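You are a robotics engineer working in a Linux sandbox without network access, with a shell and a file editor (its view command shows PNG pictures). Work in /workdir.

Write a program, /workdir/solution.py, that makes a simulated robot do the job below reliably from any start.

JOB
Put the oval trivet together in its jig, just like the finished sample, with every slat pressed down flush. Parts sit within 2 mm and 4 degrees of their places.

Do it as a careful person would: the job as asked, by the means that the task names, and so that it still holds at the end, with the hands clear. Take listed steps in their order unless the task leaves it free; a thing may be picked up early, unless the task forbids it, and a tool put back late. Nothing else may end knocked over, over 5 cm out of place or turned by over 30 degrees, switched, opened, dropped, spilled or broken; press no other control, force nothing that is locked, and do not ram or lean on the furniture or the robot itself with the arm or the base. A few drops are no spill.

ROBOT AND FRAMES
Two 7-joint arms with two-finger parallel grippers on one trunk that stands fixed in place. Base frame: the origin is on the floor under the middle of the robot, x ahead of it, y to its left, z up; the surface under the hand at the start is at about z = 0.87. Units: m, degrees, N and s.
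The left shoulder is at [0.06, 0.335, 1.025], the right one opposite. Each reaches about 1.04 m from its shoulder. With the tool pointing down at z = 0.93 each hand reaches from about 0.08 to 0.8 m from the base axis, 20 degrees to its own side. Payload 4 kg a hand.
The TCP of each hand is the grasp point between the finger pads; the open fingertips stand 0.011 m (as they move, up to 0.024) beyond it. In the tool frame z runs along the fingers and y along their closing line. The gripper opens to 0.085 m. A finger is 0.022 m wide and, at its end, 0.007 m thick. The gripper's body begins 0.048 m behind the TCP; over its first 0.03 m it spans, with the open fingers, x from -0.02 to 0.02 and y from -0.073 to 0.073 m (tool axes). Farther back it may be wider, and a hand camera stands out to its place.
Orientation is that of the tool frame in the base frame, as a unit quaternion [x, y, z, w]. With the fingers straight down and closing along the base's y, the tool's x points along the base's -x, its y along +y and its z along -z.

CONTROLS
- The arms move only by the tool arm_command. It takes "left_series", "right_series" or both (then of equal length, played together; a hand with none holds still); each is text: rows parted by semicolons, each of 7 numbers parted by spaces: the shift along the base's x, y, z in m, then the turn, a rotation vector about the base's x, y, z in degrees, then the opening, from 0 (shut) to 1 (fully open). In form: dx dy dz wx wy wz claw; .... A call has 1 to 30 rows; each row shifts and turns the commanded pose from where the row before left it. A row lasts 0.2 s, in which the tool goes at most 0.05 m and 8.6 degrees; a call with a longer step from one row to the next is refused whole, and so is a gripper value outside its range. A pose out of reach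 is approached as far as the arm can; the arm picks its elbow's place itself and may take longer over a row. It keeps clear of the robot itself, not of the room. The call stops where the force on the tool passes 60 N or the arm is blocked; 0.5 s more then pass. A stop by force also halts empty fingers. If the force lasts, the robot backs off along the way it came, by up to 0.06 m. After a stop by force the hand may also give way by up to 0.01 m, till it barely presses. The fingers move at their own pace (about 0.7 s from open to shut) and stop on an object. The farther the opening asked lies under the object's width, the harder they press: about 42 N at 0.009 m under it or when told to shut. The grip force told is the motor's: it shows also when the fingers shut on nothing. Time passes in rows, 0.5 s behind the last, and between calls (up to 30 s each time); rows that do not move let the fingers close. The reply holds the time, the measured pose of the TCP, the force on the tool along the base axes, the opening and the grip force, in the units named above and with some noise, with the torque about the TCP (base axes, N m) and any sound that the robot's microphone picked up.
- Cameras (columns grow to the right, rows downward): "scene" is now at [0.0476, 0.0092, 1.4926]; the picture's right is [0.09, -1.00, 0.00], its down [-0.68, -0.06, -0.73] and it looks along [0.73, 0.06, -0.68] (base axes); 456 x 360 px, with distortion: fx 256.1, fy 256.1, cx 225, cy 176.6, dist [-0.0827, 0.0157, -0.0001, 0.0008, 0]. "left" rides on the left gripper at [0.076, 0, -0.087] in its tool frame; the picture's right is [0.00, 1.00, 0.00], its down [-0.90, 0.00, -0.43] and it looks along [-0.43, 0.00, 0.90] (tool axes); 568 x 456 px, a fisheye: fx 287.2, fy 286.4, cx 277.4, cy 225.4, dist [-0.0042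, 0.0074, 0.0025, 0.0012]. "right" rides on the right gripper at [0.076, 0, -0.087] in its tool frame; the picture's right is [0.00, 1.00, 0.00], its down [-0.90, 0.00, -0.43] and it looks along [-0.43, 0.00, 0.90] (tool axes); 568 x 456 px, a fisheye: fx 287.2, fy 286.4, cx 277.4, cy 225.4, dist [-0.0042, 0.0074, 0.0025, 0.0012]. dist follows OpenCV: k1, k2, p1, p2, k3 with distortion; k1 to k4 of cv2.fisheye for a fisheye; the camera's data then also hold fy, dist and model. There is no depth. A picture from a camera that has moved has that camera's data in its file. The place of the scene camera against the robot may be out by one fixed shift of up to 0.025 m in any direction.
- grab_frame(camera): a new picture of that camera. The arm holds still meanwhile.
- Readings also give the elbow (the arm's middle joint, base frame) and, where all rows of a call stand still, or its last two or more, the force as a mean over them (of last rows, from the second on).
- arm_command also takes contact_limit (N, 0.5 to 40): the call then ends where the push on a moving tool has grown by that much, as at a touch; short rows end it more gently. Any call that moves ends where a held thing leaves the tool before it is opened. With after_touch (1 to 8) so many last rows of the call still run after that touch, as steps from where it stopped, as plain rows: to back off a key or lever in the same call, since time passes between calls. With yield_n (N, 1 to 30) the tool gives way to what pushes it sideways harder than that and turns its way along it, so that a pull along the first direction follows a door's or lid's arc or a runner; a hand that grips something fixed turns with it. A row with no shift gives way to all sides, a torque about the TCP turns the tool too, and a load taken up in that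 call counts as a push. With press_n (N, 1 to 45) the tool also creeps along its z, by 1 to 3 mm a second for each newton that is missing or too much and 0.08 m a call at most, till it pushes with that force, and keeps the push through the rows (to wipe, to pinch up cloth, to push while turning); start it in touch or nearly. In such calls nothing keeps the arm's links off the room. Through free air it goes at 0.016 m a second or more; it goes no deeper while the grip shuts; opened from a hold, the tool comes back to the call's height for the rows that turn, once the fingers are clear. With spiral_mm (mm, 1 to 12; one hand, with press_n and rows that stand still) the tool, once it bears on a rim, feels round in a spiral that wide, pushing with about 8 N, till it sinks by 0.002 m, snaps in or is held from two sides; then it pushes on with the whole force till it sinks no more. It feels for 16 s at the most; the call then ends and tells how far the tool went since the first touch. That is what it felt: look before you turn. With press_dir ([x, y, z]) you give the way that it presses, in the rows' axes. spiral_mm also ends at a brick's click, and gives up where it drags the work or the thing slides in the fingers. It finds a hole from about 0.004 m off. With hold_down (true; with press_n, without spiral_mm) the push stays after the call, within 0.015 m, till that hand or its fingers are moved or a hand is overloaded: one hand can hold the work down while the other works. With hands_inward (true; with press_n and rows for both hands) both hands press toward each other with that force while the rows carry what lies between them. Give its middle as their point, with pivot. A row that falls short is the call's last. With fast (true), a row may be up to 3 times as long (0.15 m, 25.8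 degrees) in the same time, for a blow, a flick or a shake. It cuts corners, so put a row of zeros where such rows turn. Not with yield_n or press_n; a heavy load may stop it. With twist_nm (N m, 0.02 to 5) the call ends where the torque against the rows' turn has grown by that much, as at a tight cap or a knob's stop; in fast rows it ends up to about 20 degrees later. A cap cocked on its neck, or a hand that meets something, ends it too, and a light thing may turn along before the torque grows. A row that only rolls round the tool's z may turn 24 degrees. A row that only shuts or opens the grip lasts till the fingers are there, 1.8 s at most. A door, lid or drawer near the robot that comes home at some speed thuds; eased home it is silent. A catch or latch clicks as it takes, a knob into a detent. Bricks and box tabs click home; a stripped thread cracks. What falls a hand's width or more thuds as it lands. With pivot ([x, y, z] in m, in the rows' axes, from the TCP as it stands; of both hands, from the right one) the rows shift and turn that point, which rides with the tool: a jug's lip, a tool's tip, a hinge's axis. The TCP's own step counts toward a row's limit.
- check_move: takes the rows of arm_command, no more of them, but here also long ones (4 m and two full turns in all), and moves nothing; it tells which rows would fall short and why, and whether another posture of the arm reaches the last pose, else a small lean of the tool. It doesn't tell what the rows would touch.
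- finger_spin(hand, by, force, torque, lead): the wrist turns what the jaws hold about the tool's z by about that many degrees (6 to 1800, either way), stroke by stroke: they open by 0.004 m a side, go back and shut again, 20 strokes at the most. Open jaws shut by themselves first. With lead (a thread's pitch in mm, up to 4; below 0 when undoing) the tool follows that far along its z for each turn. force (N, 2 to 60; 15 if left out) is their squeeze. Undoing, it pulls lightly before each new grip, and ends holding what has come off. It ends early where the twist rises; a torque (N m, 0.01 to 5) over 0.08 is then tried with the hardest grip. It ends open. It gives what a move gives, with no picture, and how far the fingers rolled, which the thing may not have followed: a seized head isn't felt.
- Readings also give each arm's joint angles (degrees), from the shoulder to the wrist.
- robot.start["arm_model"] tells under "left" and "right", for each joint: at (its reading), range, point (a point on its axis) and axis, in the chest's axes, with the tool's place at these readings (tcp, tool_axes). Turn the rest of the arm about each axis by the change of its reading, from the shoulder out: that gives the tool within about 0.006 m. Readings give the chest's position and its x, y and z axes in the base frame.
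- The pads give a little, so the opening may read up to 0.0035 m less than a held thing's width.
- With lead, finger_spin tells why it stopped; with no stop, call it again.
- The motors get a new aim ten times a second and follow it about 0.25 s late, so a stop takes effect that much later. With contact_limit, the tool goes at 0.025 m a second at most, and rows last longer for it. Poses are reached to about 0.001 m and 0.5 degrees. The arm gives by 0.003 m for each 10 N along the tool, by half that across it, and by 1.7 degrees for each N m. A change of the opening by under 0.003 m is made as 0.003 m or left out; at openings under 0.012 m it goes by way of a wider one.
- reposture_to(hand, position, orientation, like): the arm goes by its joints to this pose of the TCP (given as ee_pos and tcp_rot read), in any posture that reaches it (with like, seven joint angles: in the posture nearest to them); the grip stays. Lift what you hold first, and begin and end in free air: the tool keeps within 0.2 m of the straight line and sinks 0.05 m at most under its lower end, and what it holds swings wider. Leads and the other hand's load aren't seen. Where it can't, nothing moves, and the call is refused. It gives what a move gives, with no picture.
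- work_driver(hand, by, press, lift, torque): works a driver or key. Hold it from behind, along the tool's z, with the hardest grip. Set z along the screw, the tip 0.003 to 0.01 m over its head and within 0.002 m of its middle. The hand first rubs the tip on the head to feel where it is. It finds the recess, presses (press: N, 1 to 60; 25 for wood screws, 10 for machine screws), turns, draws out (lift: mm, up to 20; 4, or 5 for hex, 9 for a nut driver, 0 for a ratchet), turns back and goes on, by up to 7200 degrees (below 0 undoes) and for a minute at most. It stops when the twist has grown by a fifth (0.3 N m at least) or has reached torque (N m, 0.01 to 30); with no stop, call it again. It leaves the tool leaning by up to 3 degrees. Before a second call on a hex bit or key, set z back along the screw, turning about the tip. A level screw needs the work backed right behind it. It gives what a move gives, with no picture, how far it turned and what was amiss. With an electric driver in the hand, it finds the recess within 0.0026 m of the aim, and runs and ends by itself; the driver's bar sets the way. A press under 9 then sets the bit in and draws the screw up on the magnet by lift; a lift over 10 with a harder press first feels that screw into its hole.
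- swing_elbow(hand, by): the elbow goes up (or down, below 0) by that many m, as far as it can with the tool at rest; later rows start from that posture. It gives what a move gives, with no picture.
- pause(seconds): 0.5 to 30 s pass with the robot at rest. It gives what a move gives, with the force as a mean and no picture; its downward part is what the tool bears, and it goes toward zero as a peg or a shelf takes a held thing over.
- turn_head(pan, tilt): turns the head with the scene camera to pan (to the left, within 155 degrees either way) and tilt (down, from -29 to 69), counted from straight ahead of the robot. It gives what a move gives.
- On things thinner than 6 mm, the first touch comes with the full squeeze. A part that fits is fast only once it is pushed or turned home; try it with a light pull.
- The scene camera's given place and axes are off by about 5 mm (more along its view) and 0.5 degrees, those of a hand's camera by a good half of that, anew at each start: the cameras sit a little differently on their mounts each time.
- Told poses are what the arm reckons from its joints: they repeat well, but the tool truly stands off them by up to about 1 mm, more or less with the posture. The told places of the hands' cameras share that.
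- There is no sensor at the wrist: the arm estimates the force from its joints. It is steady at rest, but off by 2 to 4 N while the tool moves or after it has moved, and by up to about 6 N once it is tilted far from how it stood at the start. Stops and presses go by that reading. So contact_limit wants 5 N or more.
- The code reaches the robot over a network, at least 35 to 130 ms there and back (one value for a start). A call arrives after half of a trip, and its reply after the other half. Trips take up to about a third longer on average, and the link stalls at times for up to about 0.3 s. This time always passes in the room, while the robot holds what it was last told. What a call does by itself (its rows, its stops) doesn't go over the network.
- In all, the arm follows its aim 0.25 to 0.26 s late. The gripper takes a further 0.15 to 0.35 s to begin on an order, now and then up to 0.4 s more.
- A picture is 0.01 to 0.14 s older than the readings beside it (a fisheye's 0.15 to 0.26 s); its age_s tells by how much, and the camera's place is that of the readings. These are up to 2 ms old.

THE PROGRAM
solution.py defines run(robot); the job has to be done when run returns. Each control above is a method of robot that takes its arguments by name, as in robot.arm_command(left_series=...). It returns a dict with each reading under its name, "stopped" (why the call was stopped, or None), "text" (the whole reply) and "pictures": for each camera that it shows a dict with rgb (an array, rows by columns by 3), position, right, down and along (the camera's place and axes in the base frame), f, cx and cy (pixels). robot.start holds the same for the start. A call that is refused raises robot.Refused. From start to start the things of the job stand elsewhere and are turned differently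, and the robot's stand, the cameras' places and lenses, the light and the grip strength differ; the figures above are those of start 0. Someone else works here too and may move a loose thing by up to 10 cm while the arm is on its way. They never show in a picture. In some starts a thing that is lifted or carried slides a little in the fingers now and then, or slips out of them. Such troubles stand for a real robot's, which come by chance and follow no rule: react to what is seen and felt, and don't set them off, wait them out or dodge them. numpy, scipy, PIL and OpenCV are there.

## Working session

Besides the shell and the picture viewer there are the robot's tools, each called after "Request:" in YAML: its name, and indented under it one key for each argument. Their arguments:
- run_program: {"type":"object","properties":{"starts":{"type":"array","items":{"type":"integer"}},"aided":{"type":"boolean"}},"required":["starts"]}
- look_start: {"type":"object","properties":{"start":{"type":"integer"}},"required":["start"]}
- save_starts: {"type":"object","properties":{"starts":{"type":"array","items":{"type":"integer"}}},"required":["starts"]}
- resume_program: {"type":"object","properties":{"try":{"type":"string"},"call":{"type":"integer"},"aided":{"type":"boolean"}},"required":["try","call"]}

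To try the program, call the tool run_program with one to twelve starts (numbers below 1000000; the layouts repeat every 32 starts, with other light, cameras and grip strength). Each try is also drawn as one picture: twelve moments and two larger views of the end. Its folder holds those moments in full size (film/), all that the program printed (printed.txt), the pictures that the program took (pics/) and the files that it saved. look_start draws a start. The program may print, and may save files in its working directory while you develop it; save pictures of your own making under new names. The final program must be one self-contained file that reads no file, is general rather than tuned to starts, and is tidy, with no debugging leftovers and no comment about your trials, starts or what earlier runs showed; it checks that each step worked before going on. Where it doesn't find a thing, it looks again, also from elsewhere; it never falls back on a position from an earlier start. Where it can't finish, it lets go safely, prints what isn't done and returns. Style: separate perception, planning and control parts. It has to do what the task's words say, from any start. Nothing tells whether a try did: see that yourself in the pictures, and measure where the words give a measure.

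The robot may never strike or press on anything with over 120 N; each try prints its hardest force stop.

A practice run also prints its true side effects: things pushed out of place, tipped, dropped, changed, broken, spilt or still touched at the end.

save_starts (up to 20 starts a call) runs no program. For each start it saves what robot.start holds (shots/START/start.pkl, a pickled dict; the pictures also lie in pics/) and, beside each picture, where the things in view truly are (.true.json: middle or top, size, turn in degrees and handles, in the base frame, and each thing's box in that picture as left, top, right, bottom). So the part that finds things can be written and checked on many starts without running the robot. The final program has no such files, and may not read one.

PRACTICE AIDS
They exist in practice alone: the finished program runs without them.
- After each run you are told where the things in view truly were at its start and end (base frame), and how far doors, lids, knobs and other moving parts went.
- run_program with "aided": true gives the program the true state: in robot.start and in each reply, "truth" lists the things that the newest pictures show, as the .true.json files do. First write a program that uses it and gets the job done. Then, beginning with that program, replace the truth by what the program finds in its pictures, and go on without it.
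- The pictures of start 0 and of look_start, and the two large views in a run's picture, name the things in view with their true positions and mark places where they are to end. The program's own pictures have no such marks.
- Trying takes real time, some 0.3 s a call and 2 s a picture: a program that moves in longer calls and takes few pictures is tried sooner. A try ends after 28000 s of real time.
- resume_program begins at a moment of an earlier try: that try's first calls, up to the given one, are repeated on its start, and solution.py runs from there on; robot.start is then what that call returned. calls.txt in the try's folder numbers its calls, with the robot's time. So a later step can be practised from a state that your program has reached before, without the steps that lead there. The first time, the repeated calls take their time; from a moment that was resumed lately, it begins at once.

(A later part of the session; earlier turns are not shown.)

```bash
cd /workdir; cat src/a_* src/b_* src/c_*
```

```text
# ======================================================================
# Geometry
# ======================================================================

MM = 1e-3
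UP = np.array([0.0, 0.0, 1.0])


def rigid(rotation=None, shift=(0.0, 0.0, 0.0)):
    """A pose as a 4 x 4 matrix."""
    pose = np.eye(4)
    if rotation is not None:
        pose[:3, :3] = rotation
    pose[:3, 3] = shift
    return pose


def moved(x=0.0, y=0.0, z=0.0):
    return rigid(None, (x, y, z))


def turned(axis, degrees):
    return rigid(cv2.Rodrigues(np.radians(degrees) * np.eye(3)["xyz".index(axis)])[0])


def inverse(pose):
    return rigid(pose[:3, :3].T, -pose[:3, :3].T @ pose[:3, 3])


def carry(pose, points):
    return np.asarray(points) @ pose[:3, :3].T + pose[:3, 3]


def from_vector(vector):
    """The pose of a shift (m) followed by a rotation vector (rad)."""
    return rigid(Rotation.from_rotvec(vector[3:]).as_matrix(), vector[:3])


def to_vector(pose):
    return np.r_[pose[:3, 3], Rotation.from_matrix(pose[:3, :3]).as_rotvec()]


def spread(millimetres, degrees):
    """Six standard deviations of a pose, in m and rad."""
    return np.r_[np.broadcast_to(millimetres, 3) * MM, np.radians(np.broadcast_to(degrees, 3))]


def apart(pose, other):
    """How far two poses differ (m), a turn counting as the way of a point 0.08 m from its axis."""
    change = to_vector(inverse(pose) @ other)
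    return float(np.linalg.norm(change[:3]) + 0.08 * np.linalg.norm(change[3:]))


def heading(pose):
    """The direction of a pose's x axis on the table, in degrees."""
    return float(np.degrees(np.arctan2(pose[1, 0], pose[0, 0])))


def wrap(degrees, period=360.0):
    return (degrees + period / 2) % period - period / 2


def corner_angle(side, other_side, opposite):
    """The angle of a triangle between two of its sides, in degrees."""
    cosine = (side ** 2 + other_side ** 2 - opposite ** 2) / (2 * side * other_side)
    return np.degrees(np.arccos(np.clip(cosine, -1, 1)))


def unit(vectors):
    return vectors / np.maximum(np.linalg.norm(vectors, axis=-1, keepdims=True), 1e-12)


def corners(box):
    return np.array(list(product(*np.asarray(box).T)))


def hidden_by(boxes, eye, points):
    """Which points lie behind one of the upright boxes, as seen from the eye."""
    ray = points - eye
    ray = np.where(np.abs(ray) < 1e-9, 1e-9, ray)[:, None, :]
    low, high = (boxes[:, 0] - eye) / ray, (boxes[:, 1] - eye) / ray
    enter = np.minimum(low, high).max(axis=2)
    leave = np.maximum(low, high).min(axis=2)
    return ((enter < leave) & (enter < 1.0) & (leave > 0.0)).any(axis=1)


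def grown(boxes, margin):
    return boxes + np.array([-1.0, 1.0])[:, None] * np.reshape(margin, (-1, 1, 1))


def distance_to(boxes, points):
    """Each point's distance from the nearest of the boxes, below zero inside."""
    out = np.maximum(boxes[:, 0] - points[:, None], points[:, None] - boxes[:, 1])
    return (np.linalg.norm(np.maximum(out, 0), axis=2) + np.minimum(out.max(axis=2), 0)).min(axis=1)
# ======================================================================
# The parts: drawings of the slats, the jig and the gripper
# ======================================================================

TABLE_Z = 0.870
BOARD_Z = 0.879
RIB_HEIGHT = 6 * MM
PLATE_Z = 0.890
PLATE_SIZE = (220 * MM, 286 * MM, 20 * MM)
POCKET = dict(side_gap=0.5 * MM, end_gap=0.85 * MM, side=5 * MM, end=6.2 * MM, reach=10 * MM,
              height=10.5 * MM, radius=2.4 * MM, plate_radius=0.8 * MM)
PITCH = 34 * MM
WIDTH = 12 * MM
HEIGHT = 24 * MM
NOTCH = 12.9 * MM
CHAMFER = 1.5 * MM


def cross_section(quarters):
    """A slat's width and height after so many quarter turns about its length."""
    return (HEIGHT, WIDTH) if quarters % 2 else (WIDTH, HEIGHT)


class Shape:
    """A solid made of boxes, with sample points along its edges.

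    Each sample has a tangent, the normals and widths of the two faces that meet in it, and
    the radius to which its edge is rounded.
    """

    def __init__(self):
        self.boxes = np.zeros((0, 2, 3))
        self.rounding = np.zeros(0)
        self.samples = np.zeros((0, 15))

    points = property(lambda self: self.samples[:, 0:3])
    tangents = property(lambda self: self.samples[:, 3:6])
    normals = property(lambda self: self.samples[:, 6:12].reshape(-1, 2, 3))
    widths = property(lambda self: self.samples[:, 12:14])
    radii = property(lambda self: self.samples[:, 14])

    def add_box(self, low, high, radius=0.0):
        self.boxes = np.concatenate([self.boxes, [np.sort([low, high], axis=0)]])
        self.rounding = np.append(self.rounding, radius)

    def add_edge(self, start, end, normals, widths, spacing, radius=0.0):
        start, end = np.array(start, float), np.array(end, float)
        count = max(1, int(round(np.linalg.norm(end - start) / spacing)))
        points = start + (np.arange(count)[:, None] + 0.5) / count * (end - start)
        rest = np.r_[unit(end - start), np.ravel(normals), widths, radius]
        self.samples = np.vstack([self.samples, np.hstack([points, np.tile(rest, (count, 1))])])

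    def add_rounded_block(self, low, high, radius, spacing):
        """A block with rounded edges that stands on something: only its top edges are sampled."""
        self.add_box(low, high, radius)
        core = grown(self.boxes[-1:], -radius)[0]
        for across, side in product((0, 1), (0, 1)):
            start, end = core[0].copy(), core[1].copy()
            start[across] = end[across] = core[side, across]
            start[2] = end[2]
            outward = np.eye(3)[across] * (2 * side - 1)
            self.add_edge(start, end, [UP, outward], [1.0, 1.0], spacing, radius)

    def add_shape(self, other, pose):
        """Takes in another shape that stands square to this one."""
        samples = other.samples.copy()
        samples[:, :12] = (samples[:, :12].reshape(-1, 3) @ pose[:3, :3].T).reshape(-1, 12)
        samples[:, :3] += pose[:3, 3]
        self.samples = np.vstack([self.samples, samples])
        self.boxes = np.concatenate([self.boxes, np.sort(carry(pose, other.boxes), axis=1)])
        self.rounding = np.append(self.rounding, other.rounding)


class Kind:
    """One kind of slat. In its own frame x runs along it and z is up in the finished trivet.

    It is pressed down `press_distance` from its middle: near its ends, but not beyond what it rests on.
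    """

    def __init__(self, name, length, notches, upper, tint):
        self.name, self.length, self.upper, self.tint = name, length, upper, np.array(tint)
        self.notches = PITCH * (np.arange(notches) - (notches - 1) / 2)
        cuts = (self.notches[:, None] + [-NOTCH / 2, NOTCH / 2]).ravel()
        self.teeth = np.r_[-length / 2, cuts, length / 2].reshape(-1, 2)
        self.block = np.array([[-0.5], [0.5]]) * [length, WIDTH, HEIGHT]
        self.press_distance = self.notches[-1] if upper else self.teeth[-2].mean()
        self.shape = self._draw()

    def _draw(self):
        shape, half = Shape(), self.length / 2
        tip = -HEIGHT / 2 if self.upper else HEIGHT / 2
        lip = tip - np.sign(tip) * CHAMFER
        shape.add_box([-half, -WIDTH / 2, -tip], [half, WIDTH / 2, 0.0])
        outline = [(-half, 0.0, -tip)]
        for start, end in self.teeth:
            first, last = start + CHAMFER * (start > -half), end - CHAMFER * (end < half)
            shape.add_box([start, -WIDTH / 2, -tip], [end, WIDTH / 2, lip])
            shape.add_box([first, -WIDTH / 2, -tip], [last, WIDTH / 2, tip])
            outline += [(start, 0.0, 0.0), (start, 0.0, tip), (end, 0.0, tip), (end, 0.0, 0.0)]
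        outline = np.array(outline[:1] + outline[2:-1] + [(half, 0.0, -tip)])
        sides = np.roll(outline, -1, axis=0) - outline
        lengths = np.linalg.norm(sides, axis=1)
        outward = unit(np.cross(sides, [0.0, np.sign(tip), 0.0]))
        across = np.array([0.0, WIDTH / 2, 0.0])
        for k, corner in enumerate(outline):
            at_mouth = corner[2] == tip and abs(corner[0]) < half
            middle = np.r_[corner[:2], lip] if at_mouth else corner
            shape.add_edge(middle - 0.75 * across, middle + 0.75 * across, [outward[k - 1], outward[k]],
                           [lengths[k - 1], lengths[k]], 2 * MM)
            inset = CHAMFER * unit(sides[k])
            for side in (-across, across):
                shape.add_edge(corner + side + inset, corner + side + sides[k] - inset,
                               [outward[k], unit(side)], [WIDTH, HEIGHT / 2], 3 * MM)
        return shape


# Each wood against the bench top, in logarithms: brightness, red over green, blue over green.
TINTS = dict(maple=(0.09, -0.04, 0.0), purpleheart=(-0.54, 0.16, 0.34), walnut=(-0.58, 0.11, 0.03),
             cherry=(-0.39, 0.21, -0.09), padauk=(-0.63, 0.42, 0.01))
TINT_SPREAD = np.array([0.16, 0.04, 0.04])

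SHORT_MAPLE = Kind("short maple", 176 * MM, 5, False, TINTS["maple"])
LONG_MAPLE = Kind("long maple", 244 * MM, 7, False, TINTS["maple"])
PURPLEHEART = Kind("purpleheart", 262 * MM, 7, False, TINTS["purpleheart"])
SHORT_WALNUT = Kind("short walnut", 104 * MM, 3, True, TINTS["walnut"])
CHERRY = Kind("cherry", 168 * MM, 5, True, TINTS["cherry"])
LONG_WALNUT = Kind("long walnut", 184 * MM, 5, True, TINTS["walnut"])
PADAUK = Kind("padauk", 190 * MM, 5, True, TINTS["padauk"])
LOWER_ROW = (SHORT_MAPLE, LONG_MAPLE, PURPLEHEART, LONG_MAPLE, SHORT_MAPLE)
UPPER_ROW = (SHORT_WALNUT, CHERRY, LONG_WALNUT, PADAUK, LONG_WALNUT, CHERRY, SHORT_WALNUT)
KINDS = tuple(dict.fromkeys(LOWER_ROW + UPPER_ROW))
LONGEST = max(kind.length for kind in KINDS)


def draw_jig(pocket):
    """The jig: its origin is the middle of the plate's top, its lower slats run along y."""
    shape = Shape()
    half = np.array(PLATE_SIZE) * [0.5, 0.5, 1.0]
    shape.add_rounded_block(-half, half * [1, 1, 0], pocket["plate_radius"], 6 * MM)
    inner = WIDTH / 2 + pocket["side_gap"]
    outer = inner + pocket["side"]
    for (row, kind), end in product(enumerate(LOWER_ROW), (-1, 1)):
        x = (row - 2) * PITCH
        mouth, stop = kind.length / 2 - pocket["reach"], kind.length / 2 + pocket["end_gap"]
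        back = stop + pocket["end"]
        for x0, x1, y0 in ((-outer, outer, stop), (-outer, -inner, mouth), (inner, outer, mouth)):
            shape.add_rounded_block([x + x0, end * y0, 0.0], [x + x1, end * back, pocket["height"]],
                                    pocket["radius"], 2 * MM)
    return shape


JIG = draw_jig(POCKET)


class Slot:
    """A slat's place in the jig's frame."""

    def __init__(self, kind, pose):
        self.kind, self.pose = kind, pose


LOWER_SLOTS = [Slot(LOWER_ROW[row], moved((row - 2) * PITCH, 0.0, HEIGHT / 2) @ turned("z", -90))
               for row in (4, 3, 2, 1, 0)]
UPPER_SLOTS = [Slot(UPPER_ROW[row], moved(0.0, (row - 3) * PITCH, HEIGHT / 2)) for row in (3, 2, 4, 1, 5, 0, 6)]
SLOTS = LOWER_SLOTS + UPPER_SLOTS


@lru_cache(None)
def draw_assembly(filled):
    """The jig with slats in the given slots."""
    shape = Shape()
    shape.add_shape(JIG, np.eye(4))
    for slot in filled:
        shape.add_shape(slot.kind.shape, slot.pose)
    return shape


FULL_OPENING = 85 * MM
FINGER_WIDTH = 22 * MM


def fingertip(opening):
    """How far the fingertips stand beyond the TCP."""
    return 24 * MM - 13 * MM * (max(opening - 10 * MM, 0.0) / (75 * MM)) ** 2


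def gripper_hulls(opening):
    """Corner points, in the tool frame, of convex solids that together cover the gripper."""
    tip, pad = fingertip(opening) / MM, opening / 2 / MM
    outlines = [(11, [(pad, tip), (pad + 7, tip), (pad + 15, tip - 14), (pad + 15, tip - 40), (pad, tip - 40)]),
                (14, [(pad + 2, tip - 37), (pad + 30, tip - 37), (75, -72), (70, -90), (30, -90)]),
                (19, [(pad + 1, tip - 42), (pad + 14, tip - 42), (22, -85), (6, -85)]),
                (37, [(0, -66), (22, -66), (40, -80), (40, -95), (0, -95)])]
    return [np.array([(end * half, side * y, z) for y, z in outline for end in (-1, 1)]) * MM
            for (half, outline), side in product(outlines, (-1, 1))]
# ======================================================================
# Perception: pictures, and drawings fitted to their edges
# ======================================================================

WIDE_SEARCH = (14, 12, 8, 6, 4, 3, 2, 2)


class Picture:
    """A picture with its lens, the camera's pose and a mask of the pixels that show the room."""

    def __init__(self, data):
        self.image = cv2.GaussianBlur(np.asarray(data["rgb"], np.float32), (0, 0), 0.6)
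        self.focal = np.array([data["f"], data.get("fy", data["f"])], float)
        self.centre = np.array([data["cx"], data["cy"]], float)
        self.dist = np.r_[data.get("dist", []), np.zeros(5)]
        self.fisheye = data.get("model") == "fisheye"
        axes = Rotation.from_matrix(np.column_stack([data["right"], data["down"], data["along"]]))
        self.pose = rigid(axes.as_matrix(), data["position"])
        self.clear = np.zeros(self.image.shape[:2], np.uint8)
        self.clear[4:-4, 4:-4] = 1
        if self.fisheye:
            disc = np.zeros_like(self.clear)
            self.clear &= cv2.circle(disc, tuple(int(v) for v in self.centre), int(0.98 * self.focal[0]), 1, -1)

    @cached_property
    def bench(self):
        """The colour of the bench top, which is the commonest bright and warm one."""
        colours = self.image[::4, ::4].reshape(-1, 3)
        warm = colours[colours[:, 0] > 1.2 * colours[:, 2] + 10.0]
        warm = warm if len(warm) else colours
        return np.median(warm[warm[:, 1] >= np.percentile(warm[:, 1], 40)], axis=0) + 3.0

    def pixels(self, local):
        """Where points given in the camera's frame show."""
        k, flat, depth = self.dist, local[..., :2], local[..., 2:]
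        if self.fisheye:
            radius = np.linalg.norm(flat, axis=-1, keepdims=True) + 1e-12
            angle = np.minimum(np.arctan2(radius, depth), 1.6)
            square = angle ** 2
            bent = flat / radius * angle * (1 + square * (k[0] + square * (k[1] + square * (k[2] + square * k[3]))))
        else:
            flat = np.clip(flat / np.maximum(depth, 1e-3), -1.5, 1.5)
            square = (flat ** 2).sum(axis=-1, keepdims=True)
            bent = (flat * (1 + square * (k[0] + square * (k[1] + square * k[4])) + 2 * flat @ k[[3, 2], None])
                    + square * k[[3, 2]])
        return bent * self.focal + self.centre

    def project(self, points):
        return self.pixels(carry(inverse(self.pose), points))

    def shows(self, pixels):
        column = np.clip(np.rint(pixels[..., 0]).astype(int), 0, self.clear.shape[1] - 1)
        row = np.clip(np.rint(pixels[..., 1]).astype(int), 0, self.clear.shape[0] - 1)
        return self.clear[row, column] > 0

    def colours(self, pixels):
        """The colours at an array of pixels with two leading axes."""
        return cv2.remap(self.image, pixels.astype(np.float32), None, cv2.INTER_LINEAR,
                         borderMode=cv2.BORDER_REPLICATE)

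    def mask_gripper(self, mount, opening, margin):
        covered = np.zeros_like(self.clear)
        for hull in gripper_hulls(opening):
            dense = np.concatenate([hull, ((hull[:, None] + hull) / 2).reshape(-1, 3)])
            outline = cv2.convexHull(np.rint(self.pixels(carry(inverse(mount), dense))).astype(np.int32))
            cv2.fillConvexPoly(covered, outline, 1)
        self.clear[cv2.dilate(covered, np.ones((2 * margin + 1,) * 2, np.uint8)) > 0] = 0


class Outline:
    """Those edge samples of a shape that a picture should show clearly."""

    def __init__(self, shape, pose, picture, others=()):
        self.picture = picture
        to_camera = inverse(picture.pose) @ pose
        eye = inverse(to_camera)[:3, 3]
        sight = eye - shape.points
        reach = np.linalg.norm(sight, axis=1)
        facing = np.einsum("nfk,nk->nf", shape.normals, sight) / reach[:, None]
        sideways = unit(np.cross(shape.tangents, sight))
        sideways *= np.sign(np.einsum("nfk,nk->n", shape.normals, sideways))[:, None]
        points = shape.points + shape.radii[:, None] * sideways
        slant = np.maximum(np.linalg.norm(np.cross(shape.tangents, sight), axis=1) / reach, 1e-6)
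        face_pixels = facing * shape.widths * (picture.focal[0] / reach / slant)[:, None]
        crowded = ((face_pixels > 0.7) & (face_pixels < 2.8)).any(axis=1)
        fronts = (facing > 0).sum(axis=1)
        keep = np.where(shape.radii > 0, fronts == 1, fronts > 0) & ~crowded & (slant > 0.3)
        keep &= picture.shows(picture.pixels(carry(to_camera, points)))
        index = np.flatnonzero(keep)
        index = index[~hidden_by(grown(shape.boxes, -0.15 * MM - 0.35 * shape.rounding), eye, points[index])]
        for other, other_pose in others:
            into = inverse(other_pose) @ pose
            lifted = points[index] + 1.5 * MM * unit(sight[index])
            index = index[~hidden_by(grown(other.boxes, 0.3 * MM), carry(into, eye), carry(into, lifted))]
        self.index, self.points, self.tangents = index, points[index], shape.tangents[index]

    def measure(self, pose, search):
        """Looks up to `search` pixels to either side of each sample for the picture's edge.

        Gives how far off it lies (pixels), its contrast, and how a small change of the pose
        would move the sample toward it.
        """
        picture, step = self.picture, 0.5
        to_camera = inverse(picture.pose) @ pose
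        nudged = self.points + np.vstack([np.zeros(3), 1e-5 * np.eye(3)])[:, None]
        at = picture.pixels(carry(to_camera, nudged))
        slopes = (at[1:] - at[0]) / 1e-5
        along = unit(np.einsum("knp,nk->np", slopes, self.tangents))
        normal = along[:, ::-1] * [1, -1]
        gradient = np.einsum("knp,np->nk", slopes, normal)
        offsets = np.arange(-search - 3 * step, search + 3.1 * step, step)
        line = at[0][:, None] + offsets[:, None] * normal[:, None]
        profile = sum(picture.colours(line + slide * along[:, None]) for slide in (-1.2, 0.0, 1.2)) / 3
        change = np.linalg.norm(profile[:, 4:] - profile[:, :-4], axis=2)
        change /= np.linalg.norm(profile, axis=2).mean(axis=1, keepdims=True) + 25.0
        before, middle, after = change[:, :-2], change[:, 1:-1], change[:, 2:]
        offsets = offsets[3:-3]
        peaks = np.where((middle >= before) & (middle > after), middle, 0.0)
        best = np.argmax(np.sqrt(peaks) * np.exp(-0.5 * (offsets / (0.8 * search)) ** 2), axis=1)
        pick = np.arange(len(best)), best
        bend = np.minimum(before[pick] - 2 * middle[pick] + after[pick], -1e-9)
        miss = offsets[best] + step * np.clip(0.5 * (before[pick] - after[pick]) / bend, -0.5, 0.5)
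        return miss, peaks[pick], np.hstack([gradient, np.cross(self.points, gradient)])


class Fit(NamedTuple):
    pose: np.ndarray
    support: float
    detail: float
    samples: int


def fit_shape(shape, pose, pictures, prior, others=(), searches=(5, 4, 3, 2, 2)):
    """Moves a shape till its edges lie on the pictures' edges.

    `prior` holds the six standard deviations of the pose, in the shape's own axes. `support` is
    the share of the expected edge samples that were found within a pixel, `detail` the same for
    the edges that cross the shape's x axis.
    """
    prior_pose, stiffness = pose, np.diag(prior ** -2.0)
    for turn, search in enumerate(searches):
        if turn % 2 == 0:
            outlines = [Outline(shape, pose, picture, others) for picture in pictures]
        measured = [outline.measure(pose, search) for outline in outlines if len(outline.index)]
        if not measured:
            return Fit(pose, 0.0, 0.0, 0)
        miss, contrast, jacobian = (np.concatenate(part) for part in zip(*measured))
        trust = np.clip((contrast - 0.025) / 0.1, 0.0, 1.0)
        drift, change = to_vector(inverse(prior_pose) @ pose), np.zeros(6)
        for scale in np.array([0.6, 0.35, 0.2, 0.2]) * search:
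            weight = trust / (1 + ((miss - jacobian @ change) / scale) ** 2) / 0.6 ** 2
            information = jacobian.T @ (weight[:, None] * jacobian)
            change = np.linalg.solve(information + stiffness, jacobian.T @ (weight * miss) - stiffness @ drift)
        pose = pose @ from_vector(change)
    found = (np.abs(miss - jacobian @ change) < 1.0) & (contrast > 0.045)
    crossing = np.concatenate([np.abs(outline.tangents[:, 0]) < 0.5 for outline in outlines])
    return Fit(pose, float(found.mean()), found[crossing].sum() / max(crossing.sum(), 1), len(found))
```

```bash
cd /workdir; cat src/d_* src/e_*
```

```text
# ======================================================================
# Perception: finding the jig and the slats
# ======================================================================

class Ground:
    """A square grid of cells on a level plane, onto which pictures are laid."""

    def __init__(self, centre, reach, cell):
        self.centre, self.cell = np.array(centre[:2], float), cell
        self.half = int(round(reach / cell))
        steps = np.arange(-self.half, self.half + 1) * cell
        self.points = self.centre + np.stack(np.meshgrid(steps, steps), axis=-1)

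    def lay(self, picture, height):
        """The picture's colours in the cells, and which cells it shows."""
        pixels = picture.project(np.dstack([self.points, np.full(self.points.shape[:2], height)]))
        return picture.colours(pixels), picture.shows(pixels)

    def cut(self, layer, centre, direction, size):
        """A piece of a layer, `size` cells long and wide, whose rows run in the given direction."""
        axes = turned("z", direction)[:2, :2]
        origin = (np.asarray(centre) - self.centre) / self.cell + self.half - axes @ (np.array(size) - 1) / 2
        return cv2.warpAffine(layer, np.column_stack([axes, origin]), size,
                              flags=cv2.INTER_LINEAR | cv2.WARP_INVERSE_MAP)

    def place(self, piece, centre, direction, row, column):
        """Where a cell of such a piece lies."""
        cells = np.array([column, row]) - (np.array(piece.shape[1::-1]) - 1) / 2
        return np.asarray(centre) + turned("z", direction)[:2, :2] @ cells * self.cell


def level_jig(pose):
    """The jig flat on the table, with its x axis pointing away from the robot."""
    return moved(pose[0, 3], pose[1, 3], PLATE_Z) @ turned("z", wrap(heading(pose), 180.0))


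def find_jig(pictures, shape):
    """The jig's pose: a blue rectangle of its size whose edges fit the drawing `shape`."""
    ground = Ground((0.62, 0.0), 0.5, 4 * MM)
    blue = np.zeros(ground.points.shape[:2], np.float32)
    seen = np.zeros_like(blue)
    for picture in pictures:
        colours, shown = ground.lay(picture, PLATE_Z)
        blue += shown * np.clip((colours[..., 2] - colours[..., 0]) / (colours.sum(axis=2) + 40.0), -0.2, 0.05)
        seen += shown
    blue = np.where(seen > 0, blue / np.maximum(seen, 1), -0.08).astype(np.float32)
    inner = np.rint(np.array(PLATE_SIZE[:2]) / ground.cell).astype(int) // 2 * 2 + 1
    ring = np.prod(inner + 8) - np.prod(inner)
    guesses = []
    for direction in range(-90, 90, 3):
        piece = ground.cut(blue, ground.centre, direction, blue.shape)
        inside, around = (cv2.boxFilter(piece, -1, tuple(size), normalize=False) for size in (inner, inner + 8))
        score = inside / np.prod(inner) - (around - inside) / ring
        row, column = np.unravel_index(np.argmax(score), score.shape)
        guesses.append((score[row, column], direction, ground.place(piece, ground.centre, direction, row, column)))
    for _, direction, place in sorted(guesses, key=lambda guess: -guess[0])[:4]:
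        guess = moved(*place, PLATE_Z) @ turned("z", direction)
        fits = [fit_shape(shape, guess, [picture], spread((8, 8, 3), (0.4, 0.4, 3)), searches=WIDE_SEARCH)
                for picture in pictures]
        best = max(fits, key=lambda fit: fit.support * min(fit.samples, 150))
        if best.support > 0.55 and best.samples > 80:
            return level_jig(best.pose)
    return None


def calibrate(pictures, jig, mount):
    """A hand camera's true mount and the jig's pose as that arm reckons it, from views of the jig."""
    views = []
    for picture in pictures:
        fit = fit_shape(JIG, jig, [picture], spread(6, 1.5), searches=WIDE_SEARCH)
        if fit.support > 0.7 and fit.samples > 100:
            views.append((picture.tool, inverse(picture.pose) @ fit.pose))

    def misses(change):
        to_jig, new_mount = inverse(jig @ from_vector(change[6:])), from_vector(change[:6]) @ mount
        per_view = [to_vector(to_jig @ tool @ new_mount @ view) / spread(0.25, (0.12, 0.12, 0.06))
                    for tool, view in views]
        priors = change / np.r_[spread(3, 0.4), spread((20, 20, 0.8), (0.1, 0.1, 10))]
        return np.concatenate(per_view + [priors])

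    while len(views) >= 4:
        change = least_squares(misses, np.zeros(12), x_scale=1e-3, loss="soft_l1", f_scale=2.0).x
        worst = np.abs(misses(change)[:-12]).reshape(-1, 6).max(axis=1)
        if worst.max() < 4.0:
            return from_vector(change[:6]) @ mount, jig @ from_vector(change[6:])
        del views[int(np.argmax(worst))]
    return None


class Slat:
    """A loose slat that has been seen, with its pose."""

    def __init__(self, kind, pose, merit=0.0):
        self.kind, self.pose, self.merit = kind, pose, merit

    solid = property(lambda self: (self.kind.shape, self.pose))
    bottom = property(lambda self: carry(self.pose, corners(self.kind.block))[:, 2].min())
    top = property(lambda self: 2 * self.pose[2, 3] - self.bottom)

    @property
    def quarters(self):
        """By how many quarter turns about its length the slat is off from standing as in the trivet."""
        return int(round(np.arctan2(self.pose[2, 1], self.pose[2, 2]) / (np.pi / 2))) % 4

    def core(self):
        """Points along the slat's middle line."""
        half = self.kind.length / 2 - 5 * MM
        return carry(self.pose, np.linspace(-half, half, 25)[:, None] * [1.0, 0.0, 0.0])

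    def gaps_to(self, other):
        """How far the points of this slat's middle line are from another slat."""
        return distance_to(other.kind.block[None], carry(inverse(other.pose), self.core()))

    def overlaps(self, other):
        return max(np.mean(gaps < 4.5 * MM) for gaps in (self.gaps_to(other), other.gaps_to(self))) > 0.25

    def laid_flat(self):
        """The nearest pose in which it rests level on the table, a board or the jig's plate."""
        half = cross_section(self.quarters)[1] / 2
        height = min(np.array([TABLE_Z, BOARD_Z, PLATE_Z]) + half, key=lambda z: abs(z - self.pose[2, 3]))
        return moved(*self.pose[:2, 3], height) @ turned("z", heading(self.pose)) @ turned("x", 90 * self.quarters)


def edge_map(ground, pictures, height):
    """For each cell, how clearly and in which direction an edge runs there at that height.

    The direction is held as the cosine and sine of twice its angle, so that maps can be averaged.
    """
    total = np.zeros((*ground.points.shape[:2], 2), np.float32)
    weights = np.full(ground.points.shape[:2], 0.1, np.float32)
    for picture in pictures:
        colours, shown = ground.lay(picture, height)
        rise = picture.pose[2, 3] - height
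        weight = shown * (rise ** 2 / (rise ** 2 + ((ground.points - picture.pose[:2, 3]) ** 2).sum(axis=2))) ** 1.5
        logs = np.log(colours + 25.0)
        dx, dy = cv2.Sobel(logs, -1, 1, 0, scale=1 / 8), cv2.Sobel(logs, -1, 0, 1, scale=1 / 8)
        xx, yy, xy = (dx * dx).sum(axis=2), (dy * dy).sum(axis=2), (dx * dy).sum(axis=2)
        power = xx + yy + 1e-9
        ridge = power / cv2.dilate(power, np.ones((3, 3), np.uint8))
        total += (weight * ridge / (power + 0.04 ** 2))[..., None] * np.dstack([yy - xx, -2 * xy])
        weights += weight
    edges = total / weights[..., None]
    return edges - cv2.GaussianBlur(edges, (0, 0), 2.5)


def edges_along(ground, edges, centre, direction, size):
    """A piece of an edge map: above zero where edges run along its rows, below where they cross them."""
    twice = np.radians(2 * direction)
    return ground.cut(edges, centre, direction, size) @ np.array([np.cos(twice), np.sin(twice)], np.float32)


def find_bars(ground, edges, width, count):
    """Places and directions where two straight edges run side by side, `width` apart."""
    apart, bars = int(round(width / 2 / ground.cell)), []
    for direction in range(0, 180, 2):
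        piece = edges_along(ground, edges, ground.centre, direction, edges.shape[:2])
        lines = cv2.blur(piece, (int(0.1 / ground.cell) | 1, 1))
        score = np.minimum(np.roll(lines, apart, axis=0), np.roll(lines, -apart, axis=0))
        peaks = np.argwhere((score > 0.06) & (score == cv2.dilate(score, np.ones((5, 61), np.uint8))))
        bars += [(score[row, column], ground.place(piece, ground.centre, direction, row, column), direction)
                 for row, column in peaks]
    kept = []
    for _, place, direction in sorted(bars, key=lambda bar: -bar[0]):
        offsets = [(turned("z", -way)[:2, :2] @ (place - at), wrap(direction - way, 180.0)) for at, way in kept]
        if not any(abs(x) < 0.07 and abs(y) < 4 * MM + 0.07 * abs(x) and abs(turn) < 7 for (x, y), turn in offsets):
            kept.append((place, direction))
            if len(kept) == count:
                break
    return kept


@lru_cache(None)
def top_template(kind, quarters, cell):
    """Weights for the edges of a slat's uppermost face, and against edges that run on past its ends."""
    attitude = turned("x", 90 * quarters)
    points, tangents = carry(attitude, kind.shape.points), carry(attitude, kind.shape.tangents)
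    level = (points[:, 2] > points[:, 2].max() - 1.1 * CHAMFER) & (np.abs(tangents[:, 2]) < 0.5)
    weights = np.where(np.abs(tangents[level, 0]) > 0.5, 1.0, -1.0)
    side = np.abs(points[:, 1]).max()
    beyond = [(end * (kind.length / 2 + gap * MM), y) for end in (-1, 1) for gap in range(4, 20, 3)
              for y in (-side, side)]
    half = np.array([LONGEST / 2 + 22 * MM, 15 * MM]) // cell
    template = np.zeros((2 * half[::-1] + 1).astype(int), np.float32)
    cells = np.rint(np.vstack([points[level, :2], beyond]) / cell + half).astype(int)
    np.add.at(template, (cells[:, 1], cells[:, 0]), np.r_[weights, np.full(len(beyond), -0.7)])
    return template, len(weights)


def guess_slats(ground, edges, top, wanted):
    """Rough poses for those (kind, quarters) pairs whose top faces, at the height `top`, match the edges."""
    guesses = []
    for lying in (0, 1):
        pairs = [(kind, quarters) for kind, quarters in wanted if quarters % 2 == lying]
        width, height = cross_section(lying)
        for place, rough in find_bars(ground, edges, width, 30) if pairs else ():
            matches = {}
            for direction in rough + np.array([-2.0, -1.0, 0.0, 1.0, 2.0]):
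                piece = edges_along(ground, edges, place, direction, (int(0.56 / ground.cell) | 1, 27))
                for kind, quarters in pairs:
                    template, samples = top_template(kind, quarters, ground.cell)
                    score = cv2.matchTemplate(piece, template, cv2.TM_CCORR)
                    row, column = np.unravel_index(np.argmax(score), score.shape)
                    merit = score[row, column] - 0.08 * samples
                    if merit > getattr(matches.get((kind, quarters)), "merit", 0.0):
                        pose = moved(*ground.place(score, place, direction, row, column), top - height / 2)
                        pose = pose @ turned("z", direction) @ turned("x", 90 * quarters)
                        matches[kind, quarters] = Slat(kind, pose, merit)
            guesses += sorted(matches.values(), key=lambda slat: -slat.merit)[:4]
    return guesses


def off_colour(slat, pictures):
    """By how many standard deviations the slat's uppermost face differs from its kind of wood."""
    face = np.argmax(np.abs(slat.pose[2, :3]))
    spots = slat.kind.teeth.mean(axis=1)[:, None] * [1.0, 0.0, 0.0]
    spots[:, face] += np.sign(slat.pose[2, face]) * (0.0, WIDTH / 2, HEIGHT / 2)[face]
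    logs = []
    for picture in pictures:
        pixels = picture.project(carry(slat.pose, spots))
        logs += list(np.log((picture.colours(pixels[None])[0][picture.shows(pixels)] + 3.0) / picture.bench))
    if not logs:
        return np.inf
    red, green, blue = np.median(logs, axis=0)
    tint = np.array([(red + green + blue) / 3, red - green, blue - green])
    return float(np.linalg.norm((tint - slat.kind.tint) / TINT_SPREAD))


def examine(guess, pictures, solids):
    """The slat fitted to the pictures, or None if they do not bear the guess out."""
    kind = guess.kind
    fit = fit_shape(kind.shape, guess.pose, pictures, spread(4, (4, 3, 3)), solids)
    if fit.support < 0.55 or fit.samples < 120:
        return None
    stays_level = spread(2, 0.5) * [1, 1, 0.02, 0.05, 0.02, 1]
    flat = fit_shape(kind.shape, Slat(kind, fit.pose).laid_flat(), pictures, stays_level, solids, (3, 2, 2))
    fit = flat if flat.support > fit.support - 0.04 else fit
    slat = Slat(kind, fit.pose)
    colour = off_colour(slat, pictures)
    slat.merit = fit.samples * (fit.support - 0.45 - 0.03 * colour)
    sound = fit.support > 0.6 and fit.detail > 0.55 and fit.support + fit.detail > 1.3 and colour < 4.0
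    return slat if sound and slat.bottom > TABLE_Z - 2.5 * MM else None


def find_slats(pictures, centre, reach, tops, wanted, solids, possible):
    """Slats around a place, the clearest first; several may claim one spot.

    `tops` are the heights at which to look for their uppermost faces, `wanted` the (kind, quarters)
    pairs to look for, `solids` what may hide them, and `possible` tells where a slat can be at all.
    """
    ground, found = Ground(centre, reach, 1.5 * MM), []
    for top in tops:
        for guess in guess_slats(ground, edge_map(ground, pictures, top), top, wanted):
            if possible(guess) and off_colour(guess, pictures) < 5.0:
                found.append(examine(guess, pictures, solids))
    return sorted(filter(None, found), key=lambda slat: -slat.merit)
# ======================================================================
# Perception: what is known about the bench
# ======================================================================

USUAL_TOPS = (BOARD_Z + HEIGHT,)
ALL_TOPS = (TABLE_Z + WIDTH, PLATE_Z + 2 * MM, PLATE_Z + 13 * MM, PLATE_Z + HEIGHT, PLATE_Z + HEIGHT + WIDTH,
            PLATE_Z + 2 * HEIGHT)
SURVEY_REACH = 0.3


class Bench:
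    """The jig, the slots that are filled and the slats that lie about."""

    def __init__(self, jig):
        self.jig, self.filled, self.loose = jig, [], []
        self.layout = jig

    assembly = property(lambda self: draw_assembly(tuple(self.filled)))

    def place_of(self, slot):
        return self.jig @ slot.pose

    def open_slots(self):
        return [slot for slot in SLOTS if slot not in self.filled]

    def missing(self):
        """The kinds of slat that are needed and have not been seen."""
        return Counter(slot.kind for slot in self.open_slots()) - Counter(slat.kind for slat in self.loose)

    def slats(self):
        return self.loose + [Slat(slot.kind, self.place_of(slot)) for slot in self.filled]

    def solids(self, but=None):
        return [(self.assembly, self.jig)] + [slat.solid for slat in self.loose if slat is not but]

    def forget(self, slat):
        self.loose = [other for other in self.loose if other is not slat]

    def has_room_for(self, slat):
        """Whether a slat could lie there: not in the finished sample, nor in the jig, nor where another one is."""
        x, y, _ = carry(inverse(self.layout), slat.pose[:3, 3])
        sunk = distance_to(JIG.boxes[:1], carry(inverse(self.jig), slat.core())) < 0.0
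        return not (x > 0.17 and abs(y - 0.03) < 0.17 or sunk.mean() > 0.2 or any(map(slat.overlaps, self.slats())))

    def slot_under(self, slat):
        """The open slot that a slat has already entered, at one end at least, if there is one."""
        for slot in self.open_slots():
            off = inverse(self.place_of(slot)) @ slat.pose
            lower_end = off[2, 3] - abs(off[2, 0]) * slot.kind.press_distance
            if (slot.kind is slat.kind and slat.quarters == 0 and abs(off[2, 1]) < 0.14 and lower_end < 10 * MM
                    and abs(off[0, 3]) < 2.5 * MM + 0.4 * abs(off[2, 0]) * HEIGHT and abs(off[1, 3]) < 2.5 * MM
                    and abs(wrap(heading(off), 180.0)) < 1.5):
                return slot
        return None

    def take_in(self, pictures, centre, thorough):
        """Checks the known slats around a place against new pictures, then looks for the missing ones."""
        for slat in list(self.loose):
            if np.linalg.norm(slat.pose[:2, 3] - centre) < SURVEY_REACH / 2:
                seen = examine(slat, pictures, self.solids(slat))
                if seen:
                    slat.pose = seen.pose
                else:
                    self.forget(slat)
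        for tops, quarters in [(USUAL_TOPS, [0])] + [(ALL_TOPS, range(4))] * thorough:
            wanted = list(product(self.missing(), quarters))
            for slat in find_slats(pictures, centre, SURVEY_REACH, tops if wanted else (), wanted, self.solids(),
                                   self.has_room_for):
                if slat.kind in self.missing() and self.has_room_for(slat):
                    self.loose.append(slat)

    def confirm(self, slat, picture, lenient):
        """Refines a loose slat's pose from a close picture; False if the slat is not there."""
        prior = np.abs(np.kron(np.eye(2), turned("x", 90 * slat.quarters)[:3, :3])) @ spread((3, 3, 0.3), (0.3, 0.2, 2))
        fit = fit_shape(slat.kind.shape, slat.pose, [picture], prior, self.solids(slat), (6, 5, 4, 3, 2, 2))
        there = fit.samples > 25 and fit.support > (0.45 if lenient else 0.6) and (lenient or fit.detail > 0.4)
        if there:
            slat.pose = fit.pose
        return there

    def sight_jig(self, picture, held):
        """The jig's pose as this picture has it, or None if it is not where it was."""
        others = self.solids()[1:] + held
        fit = fit_shape(self.assembly, self.jig, [picture], spread((3, 3, 0.7), (0.1, 0.1, 1)), others, (8, 6, 4, 3, 2))
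        if fit.support < 0.6 or fit.samples < 40:
            return None
        if apart(level_jig(fit.pose), self.jig) > 2 * MM:
            self.jig = level_jig(fit.pose)
        return fit.pose

    def shows_seated(self, slot, pictures):
        """Whether the pictures show the slot's slat in its place."""
        rest = draw_assembly(tuple(other for other in self.filled if other is not slot))
        place = self.place_of(slot)
        fit = fit_shape(slot.kind.shape, place, pictures, spread(2, 1), [(rest, self.jig)])
        off = fit.pose[:3, 3] - place[:3, 3]
        return fit.support + fit.detail > 0.95 and np.hypot(*off[:2]) < 3 * MM and abs(off[2]) < 5 * MM


def sight_held(kind, expected, picture):
    """The pose of the slat between the fingers, which may have slid in them; None if it is not clear."""
    firm = fit_shape(kind.shape, expected, [picture], spread((1.5, 1, 0.4), (0.3, 0.25, 0.7)))
    if firm.support > 0.7 and firm.detail > 0.6:
        return firm.pose
    starts = [expected @ moved(x * MM, 0.0, z * MM) @ turned("y", pitch)
              for x, z, pitch in product((-8, 0, 8), (0, -5), (-5, 0, 5))]
    slid = max((fit_shape(kind.shape, start, [picture], spread((5, 1, 4), (0.3, 4, 0.7)), searches=(8, 6, 4, 3, 2, 2))
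                for start in starts), key=lambda fit: fit.support + 0.5 * fit.detail)
    best = slid if slid.support + 0.5 * slid.detail > firm.support + 0.5 * firm.detail + 0.12 else firm
    return best.pose if best.support > 0.55 else None
```

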